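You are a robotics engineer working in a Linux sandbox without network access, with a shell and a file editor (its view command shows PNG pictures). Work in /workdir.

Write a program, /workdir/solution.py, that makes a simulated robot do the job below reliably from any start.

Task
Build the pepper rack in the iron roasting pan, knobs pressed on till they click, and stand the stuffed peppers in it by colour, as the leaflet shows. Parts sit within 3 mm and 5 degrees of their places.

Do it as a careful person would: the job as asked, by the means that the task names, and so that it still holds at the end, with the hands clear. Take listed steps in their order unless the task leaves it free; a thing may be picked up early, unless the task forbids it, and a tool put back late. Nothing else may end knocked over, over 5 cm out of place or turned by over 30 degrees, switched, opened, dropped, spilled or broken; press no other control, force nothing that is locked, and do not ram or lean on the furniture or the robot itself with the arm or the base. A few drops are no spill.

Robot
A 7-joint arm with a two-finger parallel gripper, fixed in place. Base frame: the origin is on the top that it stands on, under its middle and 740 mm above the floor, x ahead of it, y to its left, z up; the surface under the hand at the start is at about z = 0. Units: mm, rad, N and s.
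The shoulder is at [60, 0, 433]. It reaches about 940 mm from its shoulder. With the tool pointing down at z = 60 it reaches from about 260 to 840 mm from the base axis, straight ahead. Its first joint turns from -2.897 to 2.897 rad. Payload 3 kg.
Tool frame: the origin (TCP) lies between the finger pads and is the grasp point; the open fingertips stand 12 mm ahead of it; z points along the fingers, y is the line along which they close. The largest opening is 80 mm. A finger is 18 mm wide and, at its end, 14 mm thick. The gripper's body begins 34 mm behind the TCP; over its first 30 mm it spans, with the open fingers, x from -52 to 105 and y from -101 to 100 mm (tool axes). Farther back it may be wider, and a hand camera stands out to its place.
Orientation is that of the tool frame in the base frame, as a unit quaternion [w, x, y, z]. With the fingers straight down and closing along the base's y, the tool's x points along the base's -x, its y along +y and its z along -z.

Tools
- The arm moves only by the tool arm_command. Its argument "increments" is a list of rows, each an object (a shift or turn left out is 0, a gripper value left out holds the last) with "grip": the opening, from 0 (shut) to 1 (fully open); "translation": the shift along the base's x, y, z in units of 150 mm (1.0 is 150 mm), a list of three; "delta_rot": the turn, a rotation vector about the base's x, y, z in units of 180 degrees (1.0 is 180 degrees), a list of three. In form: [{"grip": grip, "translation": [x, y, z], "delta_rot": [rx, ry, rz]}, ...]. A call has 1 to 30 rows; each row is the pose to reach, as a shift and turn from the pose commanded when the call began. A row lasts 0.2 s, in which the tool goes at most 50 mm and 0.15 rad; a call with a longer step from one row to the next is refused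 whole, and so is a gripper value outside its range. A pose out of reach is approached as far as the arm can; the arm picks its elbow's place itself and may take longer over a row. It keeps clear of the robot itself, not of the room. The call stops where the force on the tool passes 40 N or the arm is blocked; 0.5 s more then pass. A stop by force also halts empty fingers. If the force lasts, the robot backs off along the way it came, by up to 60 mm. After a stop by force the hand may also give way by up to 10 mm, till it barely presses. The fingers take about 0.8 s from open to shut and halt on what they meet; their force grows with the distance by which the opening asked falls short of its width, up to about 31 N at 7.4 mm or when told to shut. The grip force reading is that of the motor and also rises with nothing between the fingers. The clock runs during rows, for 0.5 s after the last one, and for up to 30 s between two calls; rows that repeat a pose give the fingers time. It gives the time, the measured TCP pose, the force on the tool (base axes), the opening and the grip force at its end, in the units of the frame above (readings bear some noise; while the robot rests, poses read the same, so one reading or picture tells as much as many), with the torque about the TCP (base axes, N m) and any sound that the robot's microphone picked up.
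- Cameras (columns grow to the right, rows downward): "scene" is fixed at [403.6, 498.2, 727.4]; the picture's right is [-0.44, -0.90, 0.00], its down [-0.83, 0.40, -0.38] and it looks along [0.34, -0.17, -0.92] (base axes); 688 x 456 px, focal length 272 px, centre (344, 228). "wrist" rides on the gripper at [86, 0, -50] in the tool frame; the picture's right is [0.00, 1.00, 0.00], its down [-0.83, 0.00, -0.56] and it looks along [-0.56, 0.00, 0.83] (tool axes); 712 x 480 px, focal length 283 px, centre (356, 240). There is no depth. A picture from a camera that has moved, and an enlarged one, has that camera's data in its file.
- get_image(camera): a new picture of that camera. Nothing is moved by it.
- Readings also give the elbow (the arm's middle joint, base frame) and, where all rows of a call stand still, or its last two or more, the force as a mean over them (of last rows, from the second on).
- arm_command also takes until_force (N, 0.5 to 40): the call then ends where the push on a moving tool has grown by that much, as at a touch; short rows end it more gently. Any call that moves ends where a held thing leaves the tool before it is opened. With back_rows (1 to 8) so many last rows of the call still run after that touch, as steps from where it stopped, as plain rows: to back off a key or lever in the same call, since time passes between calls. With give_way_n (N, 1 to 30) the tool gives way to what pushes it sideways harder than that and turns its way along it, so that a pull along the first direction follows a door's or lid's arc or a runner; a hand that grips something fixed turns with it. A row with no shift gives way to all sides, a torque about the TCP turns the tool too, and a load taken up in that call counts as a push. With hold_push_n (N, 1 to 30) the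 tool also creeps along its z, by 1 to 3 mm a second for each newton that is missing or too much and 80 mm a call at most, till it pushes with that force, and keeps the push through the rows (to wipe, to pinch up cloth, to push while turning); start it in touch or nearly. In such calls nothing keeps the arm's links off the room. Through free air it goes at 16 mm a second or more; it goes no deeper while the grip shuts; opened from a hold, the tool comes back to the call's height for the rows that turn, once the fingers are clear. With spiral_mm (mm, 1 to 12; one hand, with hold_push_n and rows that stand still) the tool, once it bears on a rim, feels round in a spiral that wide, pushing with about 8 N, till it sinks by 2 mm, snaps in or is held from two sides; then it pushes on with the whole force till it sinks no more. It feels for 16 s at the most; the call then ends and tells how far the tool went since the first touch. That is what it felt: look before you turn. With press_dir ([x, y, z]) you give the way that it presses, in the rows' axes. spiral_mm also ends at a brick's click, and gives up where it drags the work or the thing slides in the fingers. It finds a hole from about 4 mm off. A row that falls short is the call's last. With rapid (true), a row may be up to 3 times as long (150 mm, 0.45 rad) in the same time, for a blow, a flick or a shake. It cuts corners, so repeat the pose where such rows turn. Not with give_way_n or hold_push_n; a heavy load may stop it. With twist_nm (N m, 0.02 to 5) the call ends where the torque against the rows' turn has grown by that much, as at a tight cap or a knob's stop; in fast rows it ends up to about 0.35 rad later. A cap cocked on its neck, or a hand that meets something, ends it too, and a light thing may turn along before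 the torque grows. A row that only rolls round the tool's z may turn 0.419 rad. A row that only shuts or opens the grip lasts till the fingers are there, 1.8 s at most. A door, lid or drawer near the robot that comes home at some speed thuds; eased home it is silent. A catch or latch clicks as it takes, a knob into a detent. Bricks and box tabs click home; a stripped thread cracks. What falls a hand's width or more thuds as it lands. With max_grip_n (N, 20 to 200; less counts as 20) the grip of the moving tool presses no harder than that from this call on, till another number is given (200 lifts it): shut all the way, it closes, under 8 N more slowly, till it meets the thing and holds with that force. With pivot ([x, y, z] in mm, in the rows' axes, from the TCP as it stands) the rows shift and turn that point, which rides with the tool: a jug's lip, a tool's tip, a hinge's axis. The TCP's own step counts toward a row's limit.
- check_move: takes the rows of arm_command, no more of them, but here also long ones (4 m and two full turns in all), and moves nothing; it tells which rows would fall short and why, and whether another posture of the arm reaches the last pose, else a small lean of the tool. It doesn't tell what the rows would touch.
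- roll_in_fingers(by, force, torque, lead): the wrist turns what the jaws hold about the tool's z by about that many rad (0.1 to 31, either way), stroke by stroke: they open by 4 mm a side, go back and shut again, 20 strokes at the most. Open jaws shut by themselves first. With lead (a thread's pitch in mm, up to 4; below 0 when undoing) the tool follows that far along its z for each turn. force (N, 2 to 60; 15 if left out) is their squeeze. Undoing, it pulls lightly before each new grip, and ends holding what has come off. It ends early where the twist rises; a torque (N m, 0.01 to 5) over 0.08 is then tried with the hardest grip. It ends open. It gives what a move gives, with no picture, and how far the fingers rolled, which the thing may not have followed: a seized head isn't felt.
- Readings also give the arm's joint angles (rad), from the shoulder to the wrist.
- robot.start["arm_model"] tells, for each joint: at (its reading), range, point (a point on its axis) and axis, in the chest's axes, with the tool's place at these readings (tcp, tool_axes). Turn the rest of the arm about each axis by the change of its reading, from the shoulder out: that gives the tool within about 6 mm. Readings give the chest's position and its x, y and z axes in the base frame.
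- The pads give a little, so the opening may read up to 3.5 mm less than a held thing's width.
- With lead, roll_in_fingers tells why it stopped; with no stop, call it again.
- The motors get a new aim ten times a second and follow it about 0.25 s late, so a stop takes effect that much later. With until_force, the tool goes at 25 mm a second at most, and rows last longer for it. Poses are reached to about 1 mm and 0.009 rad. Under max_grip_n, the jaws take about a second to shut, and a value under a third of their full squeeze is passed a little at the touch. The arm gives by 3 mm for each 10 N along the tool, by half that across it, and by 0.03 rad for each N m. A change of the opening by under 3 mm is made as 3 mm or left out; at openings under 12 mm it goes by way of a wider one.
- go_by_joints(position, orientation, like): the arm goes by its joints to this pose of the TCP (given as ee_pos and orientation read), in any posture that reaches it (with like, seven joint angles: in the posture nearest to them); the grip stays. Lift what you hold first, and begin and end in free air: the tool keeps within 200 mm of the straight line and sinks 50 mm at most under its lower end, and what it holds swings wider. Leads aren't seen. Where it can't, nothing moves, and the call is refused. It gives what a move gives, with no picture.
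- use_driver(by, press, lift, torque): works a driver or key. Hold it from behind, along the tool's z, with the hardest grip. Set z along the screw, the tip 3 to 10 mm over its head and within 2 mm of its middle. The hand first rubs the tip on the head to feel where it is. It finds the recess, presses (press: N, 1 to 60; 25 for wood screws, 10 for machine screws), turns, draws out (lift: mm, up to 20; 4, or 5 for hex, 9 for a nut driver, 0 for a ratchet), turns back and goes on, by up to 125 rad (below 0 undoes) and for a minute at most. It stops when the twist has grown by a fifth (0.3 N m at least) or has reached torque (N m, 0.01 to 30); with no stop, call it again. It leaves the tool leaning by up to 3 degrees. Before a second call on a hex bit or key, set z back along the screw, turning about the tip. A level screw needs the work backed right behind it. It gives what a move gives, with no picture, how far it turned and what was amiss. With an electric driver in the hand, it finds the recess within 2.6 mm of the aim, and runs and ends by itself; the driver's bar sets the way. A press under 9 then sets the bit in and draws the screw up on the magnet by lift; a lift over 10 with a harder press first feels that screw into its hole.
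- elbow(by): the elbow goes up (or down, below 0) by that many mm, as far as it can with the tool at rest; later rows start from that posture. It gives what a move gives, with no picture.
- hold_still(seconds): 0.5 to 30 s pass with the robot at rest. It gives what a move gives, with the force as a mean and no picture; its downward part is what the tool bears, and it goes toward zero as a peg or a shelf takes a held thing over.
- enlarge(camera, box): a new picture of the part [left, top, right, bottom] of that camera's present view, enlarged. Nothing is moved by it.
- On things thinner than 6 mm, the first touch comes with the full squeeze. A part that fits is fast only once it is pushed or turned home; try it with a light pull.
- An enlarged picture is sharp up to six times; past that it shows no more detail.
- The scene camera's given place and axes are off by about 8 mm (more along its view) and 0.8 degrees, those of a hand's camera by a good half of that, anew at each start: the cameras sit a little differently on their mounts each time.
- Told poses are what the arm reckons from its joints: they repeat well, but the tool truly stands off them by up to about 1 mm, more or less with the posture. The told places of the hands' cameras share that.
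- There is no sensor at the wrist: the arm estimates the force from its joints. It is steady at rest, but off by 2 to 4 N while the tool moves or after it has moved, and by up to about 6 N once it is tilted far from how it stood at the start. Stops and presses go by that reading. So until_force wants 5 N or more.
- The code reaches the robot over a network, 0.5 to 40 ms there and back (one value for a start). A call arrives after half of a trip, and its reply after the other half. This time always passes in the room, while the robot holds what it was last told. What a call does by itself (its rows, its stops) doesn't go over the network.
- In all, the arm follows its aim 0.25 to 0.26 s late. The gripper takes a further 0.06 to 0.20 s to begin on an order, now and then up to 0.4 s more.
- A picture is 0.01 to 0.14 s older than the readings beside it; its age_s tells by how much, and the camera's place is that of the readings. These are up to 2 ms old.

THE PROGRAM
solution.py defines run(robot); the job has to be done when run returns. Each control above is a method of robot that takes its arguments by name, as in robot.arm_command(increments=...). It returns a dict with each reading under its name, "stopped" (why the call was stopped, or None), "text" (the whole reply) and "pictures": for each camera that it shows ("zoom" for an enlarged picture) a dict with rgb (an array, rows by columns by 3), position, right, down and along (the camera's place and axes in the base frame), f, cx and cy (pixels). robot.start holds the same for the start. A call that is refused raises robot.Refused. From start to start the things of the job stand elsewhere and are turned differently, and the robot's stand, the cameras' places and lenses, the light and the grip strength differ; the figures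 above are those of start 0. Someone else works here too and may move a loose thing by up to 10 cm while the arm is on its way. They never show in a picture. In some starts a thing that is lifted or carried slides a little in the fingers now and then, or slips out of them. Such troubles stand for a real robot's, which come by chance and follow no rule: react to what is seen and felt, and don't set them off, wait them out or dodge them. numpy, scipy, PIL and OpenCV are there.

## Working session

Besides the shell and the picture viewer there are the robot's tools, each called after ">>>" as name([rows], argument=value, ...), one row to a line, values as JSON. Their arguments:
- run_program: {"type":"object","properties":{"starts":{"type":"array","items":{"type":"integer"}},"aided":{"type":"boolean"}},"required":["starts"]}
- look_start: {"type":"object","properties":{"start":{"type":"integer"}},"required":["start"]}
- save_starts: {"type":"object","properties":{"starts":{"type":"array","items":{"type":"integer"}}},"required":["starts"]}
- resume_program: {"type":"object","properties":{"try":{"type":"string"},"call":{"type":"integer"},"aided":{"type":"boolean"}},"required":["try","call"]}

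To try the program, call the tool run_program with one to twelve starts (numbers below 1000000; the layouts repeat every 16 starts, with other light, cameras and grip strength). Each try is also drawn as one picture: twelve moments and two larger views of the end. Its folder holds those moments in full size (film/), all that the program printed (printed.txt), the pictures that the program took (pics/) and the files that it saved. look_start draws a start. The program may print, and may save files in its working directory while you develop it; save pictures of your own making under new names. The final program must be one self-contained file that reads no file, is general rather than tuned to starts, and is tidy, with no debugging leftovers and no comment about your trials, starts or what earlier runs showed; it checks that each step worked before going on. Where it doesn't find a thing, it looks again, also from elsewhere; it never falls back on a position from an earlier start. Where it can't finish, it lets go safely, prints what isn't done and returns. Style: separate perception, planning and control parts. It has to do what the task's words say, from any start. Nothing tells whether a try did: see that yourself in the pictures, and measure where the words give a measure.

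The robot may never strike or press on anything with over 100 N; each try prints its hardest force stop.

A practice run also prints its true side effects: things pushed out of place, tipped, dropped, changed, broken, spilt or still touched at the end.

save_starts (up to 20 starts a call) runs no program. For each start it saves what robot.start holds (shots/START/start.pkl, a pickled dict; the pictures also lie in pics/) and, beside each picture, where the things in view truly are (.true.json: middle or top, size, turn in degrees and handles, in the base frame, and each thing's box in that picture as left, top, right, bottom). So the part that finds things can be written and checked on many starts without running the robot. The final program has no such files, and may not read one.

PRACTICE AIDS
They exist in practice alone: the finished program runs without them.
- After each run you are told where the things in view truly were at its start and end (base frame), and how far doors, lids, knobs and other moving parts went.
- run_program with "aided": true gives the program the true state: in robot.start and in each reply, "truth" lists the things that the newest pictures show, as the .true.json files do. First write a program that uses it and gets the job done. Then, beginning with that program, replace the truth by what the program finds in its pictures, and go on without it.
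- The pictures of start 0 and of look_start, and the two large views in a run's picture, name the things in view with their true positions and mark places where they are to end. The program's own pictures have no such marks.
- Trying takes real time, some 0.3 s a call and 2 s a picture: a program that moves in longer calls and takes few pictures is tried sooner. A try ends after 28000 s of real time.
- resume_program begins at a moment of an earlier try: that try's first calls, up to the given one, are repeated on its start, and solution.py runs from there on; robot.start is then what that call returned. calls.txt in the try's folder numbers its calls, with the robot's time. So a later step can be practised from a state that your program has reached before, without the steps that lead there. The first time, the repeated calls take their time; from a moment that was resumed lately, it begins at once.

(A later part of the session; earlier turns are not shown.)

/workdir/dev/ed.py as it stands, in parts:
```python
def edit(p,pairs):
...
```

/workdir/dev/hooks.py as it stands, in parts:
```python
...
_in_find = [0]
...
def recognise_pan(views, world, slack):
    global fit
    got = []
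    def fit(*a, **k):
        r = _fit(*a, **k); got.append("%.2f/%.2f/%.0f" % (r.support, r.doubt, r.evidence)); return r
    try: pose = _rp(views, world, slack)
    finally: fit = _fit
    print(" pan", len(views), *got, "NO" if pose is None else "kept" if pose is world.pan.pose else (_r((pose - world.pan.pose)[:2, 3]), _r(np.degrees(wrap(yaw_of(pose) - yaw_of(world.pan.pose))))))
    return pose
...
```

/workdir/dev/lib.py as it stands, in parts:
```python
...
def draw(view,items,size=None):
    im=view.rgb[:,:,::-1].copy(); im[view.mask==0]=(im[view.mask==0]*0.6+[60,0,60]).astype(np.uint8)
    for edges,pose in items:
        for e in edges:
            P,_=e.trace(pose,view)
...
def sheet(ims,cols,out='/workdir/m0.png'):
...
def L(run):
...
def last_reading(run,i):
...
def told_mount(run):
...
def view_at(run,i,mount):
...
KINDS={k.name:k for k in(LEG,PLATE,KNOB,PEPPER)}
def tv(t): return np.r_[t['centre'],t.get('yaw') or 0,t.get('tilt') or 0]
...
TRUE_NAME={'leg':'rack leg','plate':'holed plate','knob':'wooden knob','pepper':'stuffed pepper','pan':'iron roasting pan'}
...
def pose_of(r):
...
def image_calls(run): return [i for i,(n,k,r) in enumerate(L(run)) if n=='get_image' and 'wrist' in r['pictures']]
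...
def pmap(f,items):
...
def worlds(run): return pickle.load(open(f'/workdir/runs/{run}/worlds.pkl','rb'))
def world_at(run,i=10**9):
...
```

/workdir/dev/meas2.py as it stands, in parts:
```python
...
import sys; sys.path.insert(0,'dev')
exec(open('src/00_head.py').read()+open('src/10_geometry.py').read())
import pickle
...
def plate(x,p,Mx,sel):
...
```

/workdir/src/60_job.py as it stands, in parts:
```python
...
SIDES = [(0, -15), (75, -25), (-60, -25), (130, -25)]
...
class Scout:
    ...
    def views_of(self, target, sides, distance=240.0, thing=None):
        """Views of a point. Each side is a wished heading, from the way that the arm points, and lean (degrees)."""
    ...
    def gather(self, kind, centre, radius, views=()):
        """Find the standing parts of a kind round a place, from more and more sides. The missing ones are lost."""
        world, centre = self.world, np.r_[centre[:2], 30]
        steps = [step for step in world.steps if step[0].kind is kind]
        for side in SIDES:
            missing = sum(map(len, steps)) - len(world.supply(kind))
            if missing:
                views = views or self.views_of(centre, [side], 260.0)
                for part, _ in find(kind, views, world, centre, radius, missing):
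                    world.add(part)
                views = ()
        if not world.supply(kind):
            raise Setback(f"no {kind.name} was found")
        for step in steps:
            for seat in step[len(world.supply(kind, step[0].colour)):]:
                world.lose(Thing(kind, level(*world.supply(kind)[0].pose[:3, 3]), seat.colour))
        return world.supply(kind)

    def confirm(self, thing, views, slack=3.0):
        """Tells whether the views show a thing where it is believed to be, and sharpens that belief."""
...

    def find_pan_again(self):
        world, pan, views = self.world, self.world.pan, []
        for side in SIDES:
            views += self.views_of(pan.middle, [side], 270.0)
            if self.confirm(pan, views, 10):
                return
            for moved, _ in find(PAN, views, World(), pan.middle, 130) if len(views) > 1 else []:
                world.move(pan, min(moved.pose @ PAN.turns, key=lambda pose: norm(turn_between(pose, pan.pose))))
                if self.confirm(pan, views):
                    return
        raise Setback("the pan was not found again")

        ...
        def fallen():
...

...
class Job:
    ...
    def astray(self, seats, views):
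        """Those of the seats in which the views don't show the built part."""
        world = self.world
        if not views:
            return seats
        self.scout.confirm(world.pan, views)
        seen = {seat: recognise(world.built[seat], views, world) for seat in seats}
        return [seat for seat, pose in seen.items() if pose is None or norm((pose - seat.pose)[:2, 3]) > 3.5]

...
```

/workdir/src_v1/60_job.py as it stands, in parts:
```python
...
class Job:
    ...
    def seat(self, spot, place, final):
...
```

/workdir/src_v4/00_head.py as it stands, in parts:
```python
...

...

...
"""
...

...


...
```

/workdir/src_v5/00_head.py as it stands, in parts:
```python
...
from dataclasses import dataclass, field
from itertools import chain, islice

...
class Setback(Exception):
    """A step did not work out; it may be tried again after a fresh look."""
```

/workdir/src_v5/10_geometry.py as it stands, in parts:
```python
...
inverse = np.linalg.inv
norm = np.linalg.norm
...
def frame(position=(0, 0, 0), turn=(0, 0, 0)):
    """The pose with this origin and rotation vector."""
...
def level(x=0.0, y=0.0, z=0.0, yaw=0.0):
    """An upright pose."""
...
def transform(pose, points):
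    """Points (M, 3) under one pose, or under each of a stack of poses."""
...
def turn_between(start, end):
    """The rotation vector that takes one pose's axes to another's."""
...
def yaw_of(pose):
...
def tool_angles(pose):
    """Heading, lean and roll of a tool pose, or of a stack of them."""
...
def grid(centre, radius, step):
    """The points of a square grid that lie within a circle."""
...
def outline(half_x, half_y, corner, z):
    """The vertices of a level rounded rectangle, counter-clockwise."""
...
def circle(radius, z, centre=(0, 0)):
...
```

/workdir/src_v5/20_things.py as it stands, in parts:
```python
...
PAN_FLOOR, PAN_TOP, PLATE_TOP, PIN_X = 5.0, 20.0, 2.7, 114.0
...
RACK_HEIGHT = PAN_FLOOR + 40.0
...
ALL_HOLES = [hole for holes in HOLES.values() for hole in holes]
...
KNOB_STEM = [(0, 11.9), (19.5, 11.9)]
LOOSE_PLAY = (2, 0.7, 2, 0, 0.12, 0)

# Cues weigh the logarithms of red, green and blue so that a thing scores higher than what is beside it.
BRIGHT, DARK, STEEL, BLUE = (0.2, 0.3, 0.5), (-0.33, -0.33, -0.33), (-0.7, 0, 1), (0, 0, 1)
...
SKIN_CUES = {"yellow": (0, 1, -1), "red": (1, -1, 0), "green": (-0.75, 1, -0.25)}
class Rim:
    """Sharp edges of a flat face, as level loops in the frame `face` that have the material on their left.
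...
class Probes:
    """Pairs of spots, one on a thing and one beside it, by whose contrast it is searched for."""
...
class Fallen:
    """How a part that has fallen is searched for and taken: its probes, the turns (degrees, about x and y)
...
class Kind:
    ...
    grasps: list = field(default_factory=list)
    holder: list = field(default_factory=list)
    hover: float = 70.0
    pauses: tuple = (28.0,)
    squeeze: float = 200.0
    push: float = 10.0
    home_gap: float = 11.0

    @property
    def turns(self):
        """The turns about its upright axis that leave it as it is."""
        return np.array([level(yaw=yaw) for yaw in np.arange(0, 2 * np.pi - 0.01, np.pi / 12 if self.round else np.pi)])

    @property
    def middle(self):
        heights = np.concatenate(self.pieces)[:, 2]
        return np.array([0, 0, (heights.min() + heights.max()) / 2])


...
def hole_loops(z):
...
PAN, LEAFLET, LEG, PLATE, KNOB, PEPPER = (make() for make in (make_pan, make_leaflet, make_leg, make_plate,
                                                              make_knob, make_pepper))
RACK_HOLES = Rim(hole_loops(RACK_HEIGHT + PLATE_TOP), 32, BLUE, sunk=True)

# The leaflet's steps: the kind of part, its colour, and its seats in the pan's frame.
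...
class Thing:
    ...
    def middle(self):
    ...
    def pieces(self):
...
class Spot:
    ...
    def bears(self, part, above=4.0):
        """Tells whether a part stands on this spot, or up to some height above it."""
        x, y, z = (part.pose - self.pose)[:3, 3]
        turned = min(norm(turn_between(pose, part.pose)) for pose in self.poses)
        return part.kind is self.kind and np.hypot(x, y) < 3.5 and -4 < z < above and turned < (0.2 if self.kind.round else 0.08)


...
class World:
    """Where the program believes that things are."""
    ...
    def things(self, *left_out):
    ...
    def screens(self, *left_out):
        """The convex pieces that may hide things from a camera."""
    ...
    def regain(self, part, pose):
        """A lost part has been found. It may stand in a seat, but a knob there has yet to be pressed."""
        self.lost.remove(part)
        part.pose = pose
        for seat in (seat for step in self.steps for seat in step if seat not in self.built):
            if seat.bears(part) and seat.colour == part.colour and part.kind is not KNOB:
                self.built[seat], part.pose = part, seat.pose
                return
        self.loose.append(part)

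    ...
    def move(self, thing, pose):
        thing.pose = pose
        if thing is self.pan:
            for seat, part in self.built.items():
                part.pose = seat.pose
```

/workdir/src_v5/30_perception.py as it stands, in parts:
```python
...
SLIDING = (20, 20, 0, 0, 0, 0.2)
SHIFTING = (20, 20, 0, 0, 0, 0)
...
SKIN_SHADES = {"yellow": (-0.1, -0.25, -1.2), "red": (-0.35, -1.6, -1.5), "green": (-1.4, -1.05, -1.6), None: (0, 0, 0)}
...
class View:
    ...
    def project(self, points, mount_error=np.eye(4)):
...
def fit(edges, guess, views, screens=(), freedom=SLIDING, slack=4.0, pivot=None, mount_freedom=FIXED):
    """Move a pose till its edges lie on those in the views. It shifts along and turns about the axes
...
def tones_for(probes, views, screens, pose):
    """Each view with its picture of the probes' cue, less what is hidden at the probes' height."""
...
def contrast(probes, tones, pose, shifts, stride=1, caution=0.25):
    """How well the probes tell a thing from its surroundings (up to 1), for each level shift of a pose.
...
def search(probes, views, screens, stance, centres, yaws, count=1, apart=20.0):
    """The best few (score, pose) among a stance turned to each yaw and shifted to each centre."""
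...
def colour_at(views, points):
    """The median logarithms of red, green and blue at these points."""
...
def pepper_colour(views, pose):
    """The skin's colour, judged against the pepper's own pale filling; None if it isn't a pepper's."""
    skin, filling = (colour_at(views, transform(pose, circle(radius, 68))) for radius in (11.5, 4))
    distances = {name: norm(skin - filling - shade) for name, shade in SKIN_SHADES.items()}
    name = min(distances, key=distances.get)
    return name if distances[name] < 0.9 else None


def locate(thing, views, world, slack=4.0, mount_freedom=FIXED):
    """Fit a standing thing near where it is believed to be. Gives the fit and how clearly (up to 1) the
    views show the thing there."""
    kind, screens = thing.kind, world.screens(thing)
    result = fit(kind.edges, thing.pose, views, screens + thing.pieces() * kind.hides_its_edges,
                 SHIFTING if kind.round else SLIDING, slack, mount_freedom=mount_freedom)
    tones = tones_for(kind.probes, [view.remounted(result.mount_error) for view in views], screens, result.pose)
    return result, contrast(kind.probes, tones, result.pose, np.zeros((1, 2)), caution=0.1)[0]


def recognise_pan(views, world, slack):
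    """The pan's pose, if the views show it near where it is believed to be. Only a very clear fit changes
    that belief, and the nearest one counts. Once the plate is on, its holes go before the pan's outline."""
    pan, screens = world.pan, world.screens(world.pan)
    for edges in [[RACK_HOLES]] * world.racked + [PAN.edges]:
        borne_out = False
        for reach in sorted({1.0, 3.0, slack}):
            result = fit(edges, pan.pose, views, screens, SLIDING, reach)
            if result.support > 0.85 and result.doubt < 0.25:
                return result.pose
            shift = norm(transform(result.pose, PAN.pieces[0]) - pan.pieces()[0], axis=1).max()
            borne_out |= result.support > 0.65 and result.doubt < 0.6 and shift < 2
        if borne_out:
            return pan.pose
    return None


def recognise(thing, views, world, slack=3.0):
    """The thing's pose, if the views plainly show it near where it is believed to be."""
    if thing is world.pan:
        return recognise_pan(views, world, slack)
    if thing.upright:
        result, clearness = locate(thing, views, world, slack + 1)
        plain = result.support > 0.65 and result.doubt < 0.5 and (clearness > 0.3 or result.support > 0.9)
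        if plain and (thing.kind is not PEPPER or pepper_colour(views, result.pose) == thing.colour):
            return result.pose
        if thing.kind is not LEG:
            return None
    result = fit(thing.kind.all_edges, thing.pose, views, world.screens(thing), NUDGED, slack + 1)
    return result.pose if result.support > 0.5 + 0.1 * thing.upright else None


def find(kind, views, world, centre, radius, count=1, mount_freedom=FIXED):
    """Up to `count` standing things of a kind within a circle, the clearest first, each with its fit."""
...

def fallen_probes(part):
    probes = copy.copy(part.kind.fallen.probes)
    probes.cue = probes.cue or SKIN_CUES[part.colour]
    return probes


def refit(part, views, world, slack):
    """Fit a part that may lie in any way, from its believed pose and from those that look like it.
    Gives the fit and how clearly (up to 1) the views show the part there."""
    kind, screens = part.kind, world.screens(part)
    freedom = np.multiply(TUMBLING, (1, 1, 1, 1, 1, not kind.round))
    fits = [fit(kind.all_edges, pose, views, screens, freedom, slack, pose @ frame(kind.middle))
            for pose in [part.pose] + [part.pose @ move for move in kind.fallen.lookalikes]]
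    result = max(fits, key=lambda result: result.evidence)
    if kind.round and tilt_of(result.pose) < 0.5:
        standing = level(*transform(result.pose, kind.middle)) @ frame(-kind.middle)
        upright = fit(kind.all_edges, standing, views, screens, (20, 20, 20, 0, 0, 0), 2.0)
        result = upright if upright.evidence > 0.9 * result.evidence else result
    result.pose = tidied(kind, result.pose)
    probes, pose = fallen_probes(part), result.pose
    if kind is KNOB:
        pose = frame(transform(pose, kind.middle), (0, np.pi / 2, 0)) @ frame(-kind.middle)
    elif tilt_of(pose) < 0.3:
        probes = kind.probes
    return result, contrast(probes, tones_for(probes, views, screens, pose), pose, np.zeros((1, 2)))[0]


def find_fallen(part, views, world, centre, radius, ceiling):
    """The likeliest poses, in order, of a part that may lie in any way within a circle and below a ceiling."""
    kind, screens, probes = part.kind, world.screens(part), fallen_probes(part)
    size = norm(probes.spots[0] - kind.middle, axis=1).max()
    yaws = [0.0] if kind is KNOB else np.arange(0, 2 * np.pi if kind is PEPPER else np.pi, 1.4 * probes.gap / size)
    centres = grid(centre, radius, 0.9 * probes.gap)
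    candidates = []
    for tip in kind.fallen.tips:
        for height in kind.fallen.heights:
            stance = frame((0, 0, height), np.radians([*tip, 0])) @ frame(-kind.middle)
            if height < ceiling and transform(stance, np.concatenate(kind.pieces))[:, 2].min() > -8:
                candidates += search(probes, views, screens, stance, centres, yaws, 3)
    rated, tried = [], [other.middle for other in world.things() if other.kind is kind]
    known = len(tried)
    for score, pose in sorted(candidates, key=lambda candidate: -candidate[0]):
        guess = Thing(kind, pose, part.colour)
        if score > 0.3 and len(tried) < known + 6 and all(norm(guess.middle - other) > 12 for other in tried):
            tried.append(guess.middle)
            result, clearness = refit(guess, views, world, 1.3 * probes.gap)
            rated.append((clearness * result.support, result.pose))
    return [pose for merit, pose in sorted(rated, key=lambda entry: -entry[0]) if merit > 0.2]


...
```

View /workdir/m0.png

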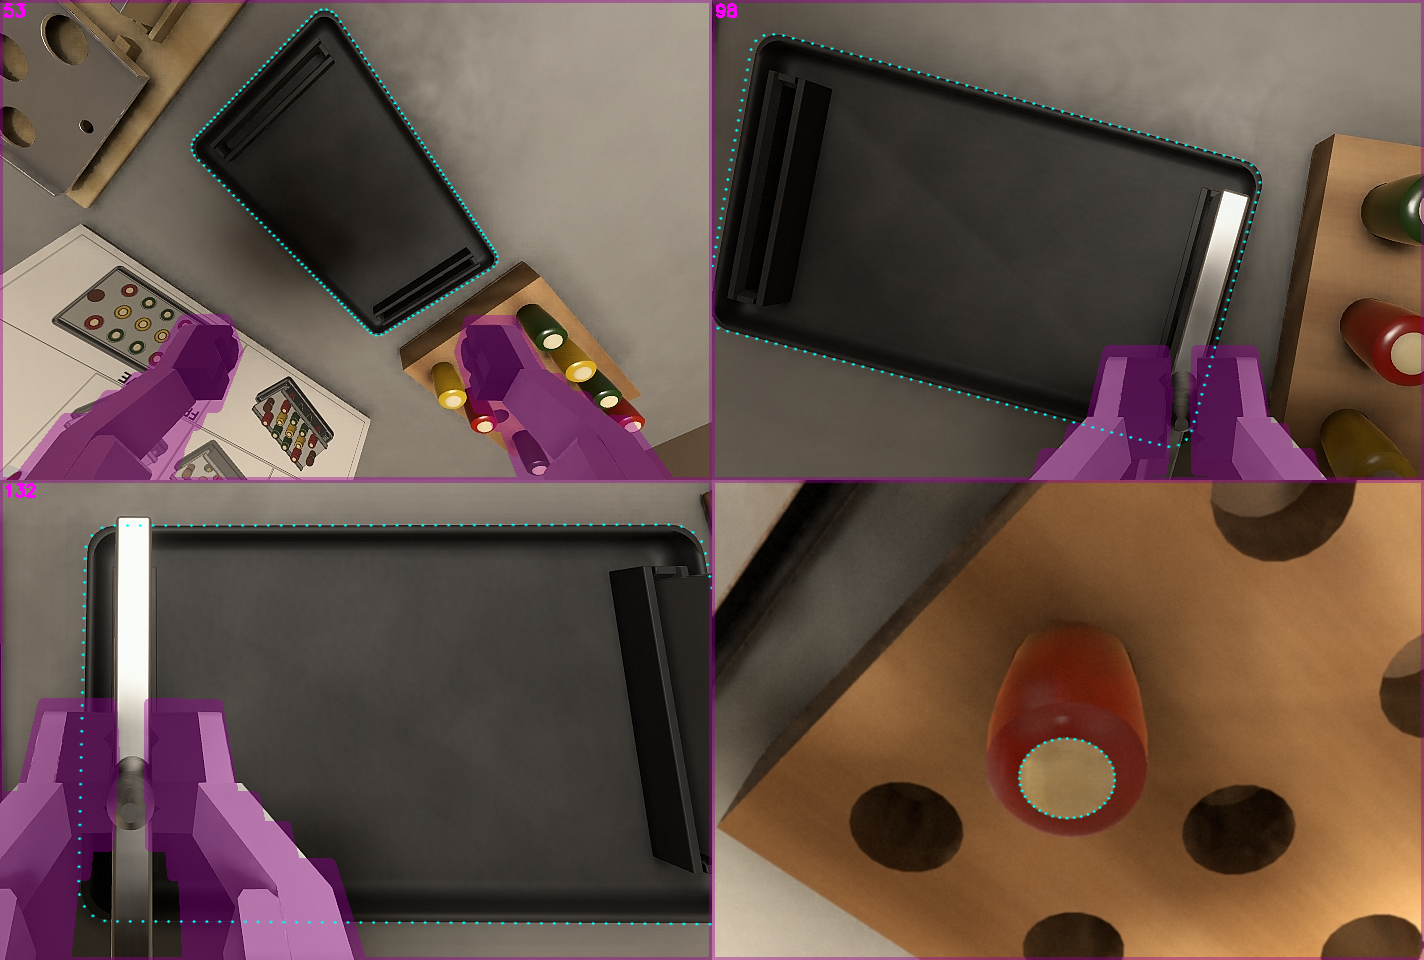

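```bash
cd /workdir && cat > dev/r4.py <<'EOF'
exec(open('/workdir/dev/lib.py').read())
import re
def job(run):
    lines=open(f'/workdir/runs/{run}/out.txt').read().splitlines(); out=[]
    W=worlds(run)
    for j,l in enumerate(lines):
        m=re.match(r'\[(\d+)\]\s+see (\w+) pepper',l)
        if not m: continue
        i=int(m[1])
        if L(run)[i][0] not in('enlarge','get_image') or not('TAKE' in lines[j-1] or 'seated' in lines[j-2]): continue
        d=[d for d in W if d['call']<=i][-1]; v=view_at(run,i,d['mount']); T=v.carrier
        p=Thing(PEPPER,level(*T[:2,3],5)); r=fit(PEPPER.edges,p.pose,[v],(),SHIFTING,5)
        if r.support<0.8: continue
        skin,filling=(colour_at([v],transform(r.pose,circle(radius,68))) for radius in(11.5,4))
        out.append((m[2],*(skin-filling),run,i))
    return out
from multiprocessing import Pool
runs=sorted(os.path.basename(p) for p in glob.glob('/workdir/runs/02[13]_*'))
with Pool(2) as p: rows=sum(p.map(job,runs),[])
pickle.dump(rows,open('/tmp/colours.pkl','wb'))
for c in('yellow','red','green'):
    a=np.array([r[1:4] for r in rows if r[0]==c]); print(c,len(a)); print(np.percentile(a,[0,5,50,95,100],axis=0).T)
    for name,sh in SKIN_SHADES.items():
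        sh=np.array(sh,float); s=np.clip(a@sh/max(sh@sh,1e-9),0.6,1.2); print('   ',name,'old',np.percentile(norm(a-sh,axis=1),[0,50,100]),'new',np.percentile(norm(a-s[:,None]*sh,axis=1),[0,50,100]))
EOF
OMP_NUM_THREADS=1 python dev/r4.py
cat > dev/r5.py <<'EOF'
exec(open('/workdir/dev/lib.py').read())
for run in sorted(os.path.basename(p) for a in sys.argv[1:] for p in glob.glob(f'/workdir/runs/{a}_*')):
    W=worlds(run); fin=[t for n,k,r in L(run)[-150:] for t in r.get('truth') or []]
    pan=tv([t for t in fin if 'roasting' in t['name']][-1]); s=''
    for n in (0,1,2,3,6,12):
        d=[d for d in W if len(d['built'])==n]
        if d: P=d[0]['pan']; s+=' '+str(-transform(inverse(P),[*pan[:2],0])[:2].round(1))
    print(run[4:],s,'mount',(inverse(told_mount(run))@W[0]['mount'])[:3,3])
EOF
OMP_NUM_THREADS=1 python dev/r5.py 021 023
```

```text
yellow 112
[[-0.18 -0.15 -0.1  -0.03  0.01]
 [-0.31 -0.29 -0.23 -0.13 -0.1 ]
 [-1.55 -1.43 -1.15 -0.9  -0.79]]
    yellow old [0.01 0.16 0.45] new [0.   0.03 0.13]
    red old [1.3  1.44 1.68] new [0.74 0.81 0.94]
    green old [1.43 1.6  1.87] new [0.8  0.89 1.  ]
    None old [0.79 1.18 1.59] new [0.79 1.18 1.59]
red 153
[[-0.49 -0.46 -0.38 -0.31 -0.28]
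 [-1.73 -1.61 -1.3  -1.07 -0.95]
 [-1.92 -1.73 -1.24 -0.95 -0.74]]
    yellow old [0.86 1.1  1.68] new [0.83 1.07 1.54]
    red old [0.1  0.41 1.  ] new [0.03 0.13 0.22]
    green old [1.01 1.14 1.35] new [0.61 0.84 1.25]
    None old [1.26 1.84 2.62] new [1.26 1.84 2.62]
green 152
[[-1.58 -1.53 -1.25 -1.07 -0.98]
 [-1.21 -1.18 -1.   -0.82 -0.76]
 [-1.88 -1.67 -1.26 -0.98 -0.83]]
    yellow old [1.08 1.37 1.84] new [1.06 1.34 1.74]
    red old [1.07 1.14 1.31] new [0.8  1.02 1.3 ]
    green old [0.02 0.38 0.91] new [0.01 0.15 0.28]
    None old [1.5  2.03 2.64] new [1.5  2.03 2.64]
start100  [-0.5 -1.2] [-0.5 -1.2] [-0.4 -1.1] [-0.9 -1.2] [-0.  -1.8] [-0.4  0.6] mount [ 0.21  5.17 -9.18]
start101  [-1.   0.7] [-1.   0.7] [-0.2  0.6] [-0.2  0.6] [-0.5  1.6] [-0.5  1.9] mount [-4.85 -1.71  0.5 ]
start102  [ 0.9 -0.3] [ 0.9 -0.3] [ 1.1 -0.2] [ 1.  -0.1] [0.1 1.1] [0.2 0.7] mount [2.6  0.05 4.86]
start103  [-0.2  0.7] [-0.9  0.6] [-0.   0.5] [0.2 0.1] [-0.2  0.4] [-1.3 -1.1] mount [4.22 0.36 1.92]
start104  [0.3 0. ] [0.3 0. ] [ 0.1 -0. ] [ 0.5 -0.1] [-0.4 -0.6] [-0.1 -0.7] mount [ 1.92  2.91 -6.9 ]
start105  [ 0.6 -0.1] [ 0.6 -0.1] [ 0.3 -0.2] [-0.1 -0.4] [1.  0.1] [ 1.  -0.5] mount [ 0.01 -1.46 -1.67]
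start106  [-0.4 -0.7] [-0.  -1.1] [-0.1 -1. ] [ 0.8 -1. ] [-0.1 -0.3] [-1.1  0.9] mount [-2.95 -2.67  3.21]
start107  [0.3 0.3] [2.9 0.2] [ 0.5 -0.1] [ 0.5 -0.1] [-0.4  0.5] [-0.5  0.7] mount [-5.17  1.26  1.43]
start96  [ 0.6 -0.8] [ 0.6 -0.8] [ 0.1 -0.9] [ 0.6 -1.1] [ 0.  -1.8] [ 0.9 -1.3] mount [ 3.23  1.5  -3.34]
start97  [-0.7  0.2] [-1.7  0.2] [-1.7  0.2] [-1.7  0.2] [-1.2  0.2] [-1.7  0.1] mount [ 4.12  0.07 -5.13]
start98  [-0.5  0.2] [-1.3  0. ] [-0.4  0.1] [-0.4  0.1] [-1.7  1. ] [-1.   0.9] mount [-1.45 -0.72  0.57]
start99  [-0.5 -0.5] [-0.6 -0.5] [-0.9 -0.6] [-0.9 -0.6] [-1.6 -0.4] [-1.1 -0.9] mount [-0.61  1.47  8.14]
start124  [-0.5  0.1] [-1.6  0.3] [-1.6  0.3] [-1.9  0.4] [-1.6  0.7] [-1.9  0.6] mount [3.22 2.52 8.06]
start125  [-0.3 -0.3] [-0.3 -0.3] [-0.2 -0.4] [-0.7 -0.8] [-0.7 -1.1] [-0.2 -1.5] mount [ 0.29 -3.23  2.45]
start126  [-0.5 -0.2] [-0.8 -0.2] [-0.3 -0. ] [-0.3 -0. ] [0.2 1.2] [0.5 1.1] mount [-1.15 -1.41 -7.09]
start127  [-0.6  0.3] [-0.6  0.3] mount [ 6.88  0.85 15.12]
start128  [-0.1  0.2] [-0.2 -0.2] [-0.3 -0.1] [-0.4 -0.3] [ 1.  -0.3] [0.1 0. ] mount [ 4.57 -3.25  6.21]
start129  [ 0.3 -0.3] [-0.1 -0. ] [ 0.2 -0.2] [ 0.2 -0.2] [-0.1  0. ] [-0.   0.2] mount [ 2.86 -2.34 -7.58]
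start130  [-0.4 -0. ] [-2.4 -0.2] [-3.6 -0.2] [-3.5 -0.4] [-0.8 -0.5] [-0.4 -0.5] mount [3.69 2.1  1.16]
start131  [-0.2 -1. ] [-0.5 -0.9] [-0.1 -0.8] [ 0.2 -0.8] [-0.7 -1.1] [-1.1 -1.1] mount [-5.39 -2.41  1.6 ]
```

```bash
cd /workdir && cat > dev/p2.py <<'EOF'
exec(open('/workdir/dev/lib.py').read())
import re
allr=[]
for run in sorted(os.path.basename(p) for a in sys.argv[1:] for p in glob.glob(f'/workdir/runs/{a}_*')):
    log=L(run); fin=[t for n,k,r in log[-14:] for t in r.get('truth') or []]
    W=worlds(run)
    if len(W[-1]['built'])<15: continue
    pan=tv([t for t in fin if 'roasting' in t['name']][-1]); plate=tv([t for t in fin if 'holed' in t['name']][-1])
    P=level(*pan[:2],0,yaw_of(W[0]['pan'])); peps={}
    for t in fin:
        if t['name']=='stuffed pepper':
            q=transform(inverse(P),tv(t)[:3])[:2]; s=min(ALL_HOLES,key=lambda s:norm(q-s)); peps[s]=q-s
    S=np.array(list(peps),float); E=np.array(list(peps.values())); mean=E.mean(0); rot=((S[:,0]*E[:,1]-S[:,1]*E[:,0]).sum()/(S**2).sum())
    res=E-mean-rot*np.c_[-S[:,1],S[:,0]]
    B=[d['pan'] for d in W if len(d['built'])>=6]; b=np.mean([transform(inverse(P),p[:3,3])[:2] for p in B],0)
    print(run[4:],'first',transform(inverse(P),W[0]['pan'][:3,3])[:2].round(1),'plate',transform(inverse(P),plate[:3])[:2].round(1),'belief',b.round(1),'peppers',mean.round(1),'rot %.1f'%np.degrees(rot),'scatter',res.std(0).round(1),'max %.1f'%norm(E,axis=1).max())
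    lines=open(f'/workdir/runs/{run}/out.txt').read().splitlines()
    for j,l in enumerate(lines):
        if 'seated' in l and j+2<len(lines) and 'pepper sup' in lines[j+2]:
            i=int(re.match(r'\[(\d+)\]',l).group(1)); T=pose_of(last_reading(run,i)); h,le,_=tool_angles(T)
            off=np.array(eval(re.search(r'(\[[-\d., ]+\]) \S+$',lines[j+2]).group(1))); seat=np.array(eval(re.search(r'seated (\[.*?\])',l).group(1)))
            R=level(yaw=-h)[:2,:2]; s=min(peps,key=lambda s:norm(transform(P,[*s,0])[:2]-T[:2,3]))
            pl=transform(inverse(P),plate[:3])[:2]
            allr.append(np.r_[np.degrees(le),R@P[:2,:2]@peps[s],R@P[:2,:2]@(peps[s]-pl),R@off,R@seat[:2],seat[2]])
a=np.array(allr); print('lean | vs pan | vs plate | seen | tool at seat (heading frame)')
for lo,hi in((-5,5),(-15,-5),(-28,-15),(-50,-28)):
    m=(a[:,0]>lo)&(a[:,0]<=hi); print(lo,hi,m.sum(),a[m].mean(0)[1:],'sd',a[m].std(0)[1:])
print(np.corrcoef(a[:,[1,3,5,7]].T).round(2)); print(np.corrcoef(a[:,[2,4,6,8]].T).round(2))
EOF
OMP_NUM_THREADS=1 python dev/p2.py 023
```

```text
start124 first [-0.5  0.1] plate [-1.4  0.1] belief [-1.7  0.6] peppers [-1.3  0.6] rot 0.2 scatter [0.5 0.7] max 2.8
start125 first [-0.3 -0.3] plate [ 0.7 -0.8] belief [-0.2 -1.6] peppers [ 0.5 -1. ] rot 0.1 scatter [0.5 0.7] max 2.2
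start126 first [-0.5 -0.2] plate [0.1 1.4] belief [0.3 1.3] peppers [0.3 1.7] rot 0.0 scatter [0.6 0.6] max 2.8
start128 first [-0.1  0.2] plate [1.4 0. ] belief [ 0.3 -0.1] peppers [ 0.8 -0.4] rot 0.2 scatter [0.5 0.8] max 2.0
start129 first [ 0.3 -0.3] plate [-0.7  0.7] belief [-0.1  0.2] peppers [-0.7  0.8] rot 0.3 scatter [0.5 0.5] max 1.9
start130 first [-0.4 -0. ] plate [0. 0.] belief [-0.4 -0.4] peppers [ 0.  -0.4] rot 0.4 scatter [0.7 0.5] max 1.8
start131 first [-0.2 -1. ] plate [-0.7 -0.7] belief [-0.6 -1. ] peppers [-1.5 -0.3] rot -0.4 scatter [0.4 0.6] max 2.3
lean | vs pan | vs plate | seen | tool at seat (heading frame)
-5 5 29 [-0.45  0.19 -0.05  0.27 -0.3   0.16  0.06  0.05 -0.04] sd [0.91 0.88 0.79 0.66 0.54 0.54 0.59 0.51 0.17]
-15 -5 18 [ 0.53  0.49  0.36  0.08  0.03  0.01  0.13 -0.05 -0.  ] sd [1.07 1.08 0.75 0.83 0.67 0.59 0.4  0.4  0.4 ]
-28 -15 14 [ 0.38  0.06  0.16  0.16 -0.08 -0.07  0.37 -0.03 -0.01] sd [1.04 0.93 0.59 0.59 0.49 0.47 0.47 0.29 0.16]
-50 -28 16 [ 0.72  0.08  0.07 -0.03 -0.08  0.18 -0.1   0.11  0.1 ] sd [0.88 1.11 0.65 0.61 0.55 0.59 0.35 0.44 0.19]
[[1.   0.7  0.54 0.39]
 [0.7  1.   0.75 0.55]
 [0.54 0.75 1.   0.54]
 [0.39 0.55 0.54 1.  ]]
[[1.   0.59 0.49 0.34]
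 [0.59 1.   0.73 0.49]
 [0.49 0.73 1.   0.63]
 [0.34 0.49 0.63 1.  ]]
```

```bash
cd /workdir && python - <<'EOF'
exec(open('dev/ed.py').read())
edit('src/20_things.py',[
('RACK_HOLES = Rim(hole_loops(RACK_HEIGHT + PLATE_TOP), 32, BLUE, sunk=True)\n',''),
('LOOSE_PLAY = (2, 0.7, 2, 0, 0.12, 0)\n','LOOSE_PLAY = (2, 0.7, 2, 0, 0.12, 0)\nTOLERANCE = 3.0\n'),
('''        return part.kind is self.kind and np.hypot(x, y) < 3.5 and -4 < z < above and turned < (0.2 if self.kind.round else 0.08)
''','''        return (part.kind is self.kind and np.hypot(x, y) < TOLERANCE and -4 < z < above
                and turned < (0.2 if self.kind.round else 0.08))
'''),
('''    @property
    def racked(self):
        return any(seat.kind is PLATE for seat in self.built)
''','''    @property
    def rack(self):
        """The plate, once it is on its pins."""
        return next((part for part in self.built.values() if part.kind is PLATE), None)
'''),
('''                self.built[seat], part.pose = part, seat.pose
''','''                self.built[seat], part.pose = part, level(*pose[:2, 3], seat.pose[2, 3], yaw_of(pose))
'''),
('''        thing.pose = pose
        if thing is self.pan:
            for seat, part in self.built.items():
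                part.pose = seat.pose
''','''        if thing is self.pan:
            for part in self.built.values():
                part.pose = pose @ inverse(thing.pose) @ part.pose
        thing.pose = pose
'''),
])
edit('src/30_perception.py',[
(('def recognise_pan(','def recognise(thing'),'''def recognise_pan(views, world, slack):
    """The pan's pose, if the views show it near where it is believed to be. Only a very clear fit changes that
    belief, and the nearest one counts: of the plate's holes once it is on, else of most of the pan's outline."""
    pan = world.pan
    for marker in filter(None, (world.rack, pan)):
        borne_out = False
        for reach in sorted({1.0, 3.0, slack}):
            result = fit(marker.kind.edges, marker.pose, views, world.screens(marker), SLIDING, reach)
            pose = result.pose @ inverse(marker.pose) @ pan.pose
            if result.support > 0.85 and result.doubt < 0.25 and (marker is not pan or result.evidence > 95):
                return pose
            shift = norm(transform(pose, PAN.pieces[0]) - pan.pieces()[0], axis=1).max()
            borne_out |= result.support > 0.65 and result.doubt < 0.6 and shift < 3
        if borne_out:
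            return pan.pose
    return None


'''),
(('''    skin, filling = (colour_at(''','def locate('),'''    skin, filling = (colour_at(views, transform(pose, circle(radius, 68))) for radius in (11.5, 4))
    # A sheen on the skin weakens its shade.
    distances = {name: norm(skin - filling - np.outer(np.linspace(0.6, 1.2, 7), shade), axis=1).min()
                 for name, shade in SKIN_SHADES.items()}
    name = min(distances, key=distances.get)
    return name if distances[name] < 0.7 else None


'''),
('''    result = max(fits, key=lambda result: result.evidence)
    if kind.round''','''    odds = [1.2 if part.upright else 1.0] + [1.0] * len(kind.fallen.lookalikes)
    result = fits[np.argmax([one.evidence * weight * above_table(kind, one.pose) for one, weight in zip(fits, odds)])]
    if kind.round'''),
('''def fallen_probes(part):''','''def above_table(kind, pose):
    return transform(pose, np.concatenate(kind.pieces))[:, 2].min() > -8


def fallen_probes(part):'''),
('''if height < ceiling and transform(stance, np.concatenate(kind.pieces))[:, 2].min() > -8:''','''if height < ceiling and above_table(kind, stance):'''),
])
edit('src/60_job.py',[
('norm((pose - seat.pose)[:2, 3]) > 3.5]','norm((pose - seat.pose)[:2, 3]) > TOLERANCE]'),
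])
EOF
grep -n "racked\|RACK_HOLES" src/*.py dev/hooks.py; grep -h "  pan " runs/023*/out.txt | awk '{print $4}' | awk -F/ '{print $1,$3}' | awk '{b=int($2/20)*20; n[b]++} END{for(k in n) print k,n[k]}' | sort -n | tr '\n' ';'; grep -h -m1 "  pan " runs/02[13]*/out.txt | cut -c1-90 | awk '{printf "%s %s %s| ",$3,$4,$5}'
```

```text
0 5;20 6;40 33;60 58;80 89;100 48;120 2;1 1.00/0.11/112 1.00/0.11/112| 1 1.00/0.20/112 1.00/0.20/112| 1 1.00/0.11/112 1.00/0.11/112| 1 0.99/0.15/111 0.99/0.15/111| 1 0.98/0.11/109 0.98/0.11/109| 1 1.00/0.11/112 1.00/0.11/112| 1 1.00/0.11/112 1.00/0.11/112| 1 1.00/0.14/112 1.00/0.14/112| 1 0.99/0.11/110 0.99/0.11/110| 1 0.42/0.38/14 0.38/0.30/-9| 1 1.00/0.11/112 1.00/0.11/112| 1 0.99/0.13/109 0.99/0.13/109| 1 1.00/0.14/112 ([0.6,| 1 1.00/0.11/112 ([0.7,| 1 1.00/0.13/111 ([1.3,| 1 1.00/0.16/112 ([0.6,| 1 0.99/0.11/111 ([1.8,| 1 1.00/0.13/110 ([-1.0,| 1 1.00/0.11/112 ([1.4,| 1 0.80/0.21/75 1.00/0.15/109| 
```

```bash
cd /workdir && python - <<'EOF'
exec(open('dev/ed.py').read())
edit('src/30_perception.py',[
('''            result = fit(marker.kind.edges, marker.pose, views, world.screens(marker), SLIDING, reach)
''','''            result, _ = locate(marker, views, world, reach)
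'''),
])
edit('src/60_job.py',[
(('''        for side in SIDES:
            views += self.views_of(pan.middle, [side], 270.0)''','''        raise Setback("the pan was not found again")'''),'''        for sides in (SIDES[:3], SIDES[3:]):
            views += self.views_of(pan.middle, sides, 270.0)
            if self.confirm(pan, views, 10):
                return
            for moved, _ in find(PAN, views, World(), pan.middle, 130) if views else []:
                world.move(pan, min(moved.pose @ PAN.turns, key=lambda pose: norm(turn_between(pose, pan.pose))))
                if self.confirm(pan, views):
                    return
'''),
])
edit('dev/hooks.py',[
('''    global fit
    got = []''','''    global fit
    got = []; _in_find[0] = 1'''),
('''    finally: fit = _fit
''','''    finally: fit = _fit; _in_find[:] = [0]
'''),
])
EOF
grep -n "Fallen(" -A2 src/20_things.py | cut -c1-200; grep -n "fallen\.\(probes\|tips\|heights\)\|fallen_probes" src/*.py | cut -c1-160; grep -v "  pan " runs/022_start110/out.txt | cut -c1-150 | sed -n 9,20p;  OMP_NUM_THREADS=1 python dev/q.py "
print(truth_at('022_start110',100,'leg'),image_calls('022_start110')[:24])"
```

```text
227:    fallen = Fallen(Probes([side], 32, 6, STEEL, 0.15, sides[0]), [(0, 65), (0, 90), (0, 115)], range(4, 50, 10),
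228-                    [end_for_end(20)], grasps + rescuing, lying(90, 20.5, 4))
229-    return Kind("leg", [Block((-4, 4), (-55, 55), (0, 40)), post(4, (40, 60))], [body, pin],
--
245:    fallen = Fallen(probes, [(0, 0), (14, 0), (-14, 0), (0, 10), (0, -10)], range(7, 75, 11), [], grasps)
246-    return Kind("plate", [Block(*span) for span in spans], [box_corners(*span) for span in spans],
247-                [Rim(hole_loops(PLATE_TOP), 32, BLUE, sunk=True)], probes, rest_height=22.0, hides_its_edges=True,
--
261:    fallen = Fallen(Probes([circle(15, 0)], 12, 7, REDDISH, 0.15, flank(16)), [(0, 90)],
262-                    range(14, 90, 10), [turn_about(16, turn) for turn in turns], grasps + rescuing, lying(84, 17, 13.6))
263-    return Kind("knob", [post(14, (19, 32)), post(12, (0, 19))], pieces, [Silhouette(pieces, 60)],
--
278:    fallen = Fallen(Probes([np.array(section, float)], 20, 6, None, 0.25, frame(turn=(0, -np.pi / 2, 0))),
279-                    [(0, 20), (0, 55), (0, 85)], range(12, 95, 10), [end_for_end(38)], grasps + rescuing, lying(86, 45, 13.8))
280-    return Kind("pepper", [post(14.3, (40, 66)), post(12, (66, 70)), post(13, (20, 40)), post(10, (0, 20))], [body],
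src/30_perception.py:312:def fallen_probes(part):
src/30_perception.py:313:    probes = copy.copy(part.kind.fallen.probes)
src/30_perception.py:332:    probes, pose = fallen_probes(part), result.pose
src/30_perception.py:342:    kind, screens, probes = part.kind, world.screens(part), fallen_probes(part)
src/30_perception.py:347:    for tip in kind.fallen.tips:
src/30_perception.py:348:        for height in kind.fallen.heights:
[46] TAKE leg 4.8 [-1.0, -30.0, -0.0] [-85.0, -30.0] [0.0, 0.0, 56.0]  63.8
[47]  see leg sup 1.00 clear 0.84 doubt 0.07 [0.2, 0.0] -0.0
[55] DROP leg 7 of 18 [258.0, -226.0, 134.0]
[57] Setback: dropped on purpose.
[72] find leg 0 of 2 [] | [(0.41, 0.66, 381, -274), (0.4, 0.59, 368, -289), (0.61, 0.48, 277, -242), (0.39, 0.52, 229, -299), (0.48, 0.51, 158, -264)]
[72] fallen leg 140 6 0.47/0.73[152, -166, 28] az45 tilt66 0.45/0.63[135, -179, 18] az-130 tilt107 0.60/0.61[135, -180, 3] az-136 tilt84
[81]  refit leg sup 0.58 clear 0.62 doubt 0.39 ev 37 [150, -165, 6] az45 tilt82 3
[90]  refit leg sup 0.49 clear 0.66 doubt 0.39 ev 45 [189, -228, 34] az-133 tilt89 3
[99]  refit leg sup 0.49 clear 0.63 doubt 0.24 ev 23 [150, -166, 18] az44 tilt69 3
[99]  see leg sup 0.99 clear 0.88 doubt 0.10 [0.3, 0.3] 0.1
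[115] find leg 0 of 2 [] | [(0.45, 0.16, 72, -264), (0.62, 0.45, 72, -178), (0.32, 0.37, 453, 177), (0.41, 0.41, 157, -262), (0.29, 0.35, 381, -269)]
[115] fallen leg 520 5 0.55/0.60[398, 15, -5] az45 tilt56 0.71/0.65[394, -11, -8] az-135 tilt101 0.74/0.53[372, 10, 10] az-135 tilt68
[('rack leg', [114.0, -220.0, 38.0, -135.0, 0.0]), ('rack leg', [274.0, -240.0, 46.0, -135.0, 19.0])] [2, 4, 6, 8, 10, 12, 14, 16, 19, 22, 25, 28, 31, 34, 38, 63, 66, 69, 72, 101, 103, 105, 107, 109]
```

```bash
cd /workdir && python - <<'EOF'
exec(open('dev/ed.py').read())
edit('src/20_things.py',[
('''    fallen = Fallen(Probes([side], 32, 6, STEEL, 0.15, sides[0]), [(0, 65), (0, 90), (0, 115)], range(4, 50, 10),
''','''    tips = [(0, 65), (0, 90), (0, 115), (0, 0), (16, 0), (-16, 0)]
    fallen = Fallen(Probes([side], 32, 6, STEEL, 0.15, sides[0]), tips, range(4, 50, 10),
'''),
])
edit('src/30_perception.py',[
(('def fallen_probes(part):','def refit('),'''def probes_for(part):
    """A part is told by its top, unless it has tipped over."""
    if part.kind is not KNOB and abs(part.pose[2, 0]) < 0.3 < part.pose[2, 2]:
        return part.kind.probes
    probes = copy.copy(part.kind.fallen.probes)
    probes.cue = probes.cue or SKIN_CUES[part.colour]
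    return probes


'''),
(('''    probes, pose = fallen_probes(part), result.pose''','''    return result, contrast(probes, tones_for(probes, views, screens, pose), pose, np.zeros((1, 2)))[0]'''),
'''    probes, pose = probes_for(Thing(kind, result.pose, part.colour)), result.pose
    if kind is KNOB:
        pose = frame(transform(pose, kind.middle), (0, np.pi / 2, 0)) @ frame(-kind.middle)
'''),
(('''    kind, screens, probes = part.kind, world.screens(part), fallen_probes(part)''','''    rated, tried = [], [other'''),
'''    kind, screens, candidates = part.kind, world.screens(part), []
    for tip, height in product(kind.fallen.tips, kind.fallen.heights):
        stance = frame((0, 0, height), np.radians([*tip, 0])) @ frame(-kind.middle)
        if height < ceiling and above_table(kind, stance):
            probes = probes_for(Thing(kind, stance, part.colour))
            step = 1.4 * probes.gap / norm(probes.spots[0] - kind.middle, axis=1).max()
            yaws = [0.0] if kind is KNOB else np.arange(0, 2 * np.pi if kind is PEPPER else np.pi, step)
            candidates += search(probes, views, screens, stance, grid(centre, radius, 0.9 * probes.gap), yaws, 3)
'''),
('''refit(guess, views, world, 1.3 * probes.gap)''','''refit(guess, views, world, 1.3 * kind.fallen.probes.gap)'''),
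])
edit('src/00_head.py',[('from itertools import chain, islice','from itertools import chain, islice, product')])
EOF
cat > dev/r6.py <<'EOF'
exec(open('/workdir/dev/lib.py').read())
import re
def job(c):
    run,i,name,radius=c
    idx=[j for j in image_calls(run) if j<=i][-(3 if radius<300 else 8):]
    w,pl,m=world_at(run,i); vs=[view_at(run,j,m) for j in idx]; kind=KINDS[name]
    ts=[tv(t) for j in range(i-12,i+12) for t in L(run)[j][2].get('truth') or [] if t['name']==TRUE_NAME[name]]
    known=[p for p in w.things() if p.kind is kind and any(norm(p.middle-t[:3])<4 for t in ts)]
    w.loose=[p for p in w.loose if p.kind is not kind or p in known]
    ts=[t for t in ts if all(norm(p.middle-t[:3])>4 for p in known)]
    if not ts: return f'{run} {i} no truth'
    t=ts[-1]; t0=time.time()
    found=find_fallen(Thing(kind,level()),vs,w,t[:3]+(20,-15,0),radius,100 if radius<300 else 45)
    e=[round(norm(transform(p,kind.middle)-t[:3])) for p in found[:3]]
    return f'{run} {i} {t} {e} {time.time()-t0:.0f}s'
cases=[]
for d in sorted(glob.glob('runs/02[0-2]_*')):
    run=os.path.basename(d)
    m=re.search(r'\[(\d+)\] fallen leg 140',open(d+'/out.txt').read())
    if m: cases.append((run,int(m[1]),'leg',140))
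cases+=[('023_start127',138,'leg',140),('022_start110',115,'leg',520)]
pmap(job,cases)
EOF
OMP_NUM_THREADS=1 python dev/r6.py | cut -c1-150
```

```text
multiprocessing.pool.RemoteTraceback: 
"""
Traceback (most recent call last):
  File "/workdir/dev/r6.py", line 6, in job
    w,pl,m=world_at(run,i); vs=[view_at(run,j,m) for j in idx]; kind=KINDS[name]
           ~~~~~~~~^^^^^^^
  File "<string>", line 142, in world_at
  File "<string>", line 140, in worlds
FileNotFoundError: [Errno 2] No such file or directory: '/workdir/runs/020_start0/worlds.pkl'
"""

The above exception was the direct cause of the following exception:

Traceback (most recent call last):
  File "/workdir/dev/r6.py", line 22, in <module>
    pmap(job,cases)
    ~~~~^^^^^^^^^^^
  File "<string>", line 131, in pmap
FileNotFoundError: [Errno 2] No such file or directory: '/workdir/runs/020_start0/worlds.pkl'
```

```bash
cd /workdir && sed -i "s/    if m: cases/    if m and os.path.exists(d+'\/worlds.pkl'): cases/" dev/r6.py && OMP_NUM_THREADS=1 python dev/r6.py 2>&1 | tail -15 | cut -c1-150
```

```text
020_start1 150 [ 138. -194.   14.   45.  112.] [97, 148, 141] 8s
020_start11 104 [275.  67.   4. -91.  90.] [1, 1, 5] 8s
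020_start3 72 [ 441. -204.   24.  134.   91.] [1, 1, 1] 7s
022_start110 72 [ 274. -240.   46. -135.   19.] [111, 83, 106] 7s
022_start111 105 [215.  20.  18. -97.  79.] [20, 1, 1] 6s
022_start115 88 [  68. -241.   19.   45.  106.] [1, 1, 1] 7s
023_start127 138 [262. 293.  35. -89.   0.] [1, 53, 19] 7s
022_start110 115 [ 274. -240.   46. -135.   19.] [284, 291, 180] 125s
```

```bash
cd /workdir && grep -v "  pan " runs/020_start1/out.txt | grep -A4 -m1 "fallen leg" | cut -c1-170; cat > dev/r7.py <<'EOF'
exec(open('/workdir/dev/lib.py').read())
ims=[]
for run,i,t in (('022_start110',72,(274,-240,46)),('020_start1',150,(138,-194,14))):
    idx=[j for j in image_calls(run) if j<=i][-3:]; w,pl,m=world_at(run,i); vs=[view_at(run,j,m) for j in idx]
    print([ (p.name,p.middle.round()) for p in w.things() if p.kind is LEG])
    for v in vs:
        u=v.project(np.array(t,float)).astype(int); im=draw(v,[]); im=cv2.copyMakeBorder(im,200,200,200,200,0)
        ims.append(cv2.resize(im[u[1]+120:u[1]+280,u[0]+90:u[0]+310],(484,352),interpolation=cv2.INTER_CUBIC))
sheet(ims,3)
EOF
OMP_NUM_THREADS=1 python dev/r7.py
```

```text
[150] fallen leg 140 5 0.56/0.54[220, -308, 32] az40 tilt115 0.81/0.59[138, -194, 11] az44 tilt111 0.48/0.27[200, -217, 13] az29 tilt118
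[160]  refit leg sup 0.70 clear 0.69 doubt 0.10 ev 181 [139, -194, 15] az43 tilt114 3
[160]  see knob sup 1.00 clear 0.78 doubt 0.16 [-0.5, -0.0] 0.0
[164] TAKE leg 2.5 [6.0, -42.0, 0.0] [5.0, -42.0] [0.0, 0.0, 35.0]  207.1
[165]  see leg sup 0.91 clear 0.88 doubt 0.06 [0.0, 0.3] -0.2
[('leg', array([  64., -269.,   38.])), ('leg', array([ 114., -220.,   38.]))]
[('leg', array([ 114., -220.,   38.])), ('leg', array([277., -94.,  35.]))]
```

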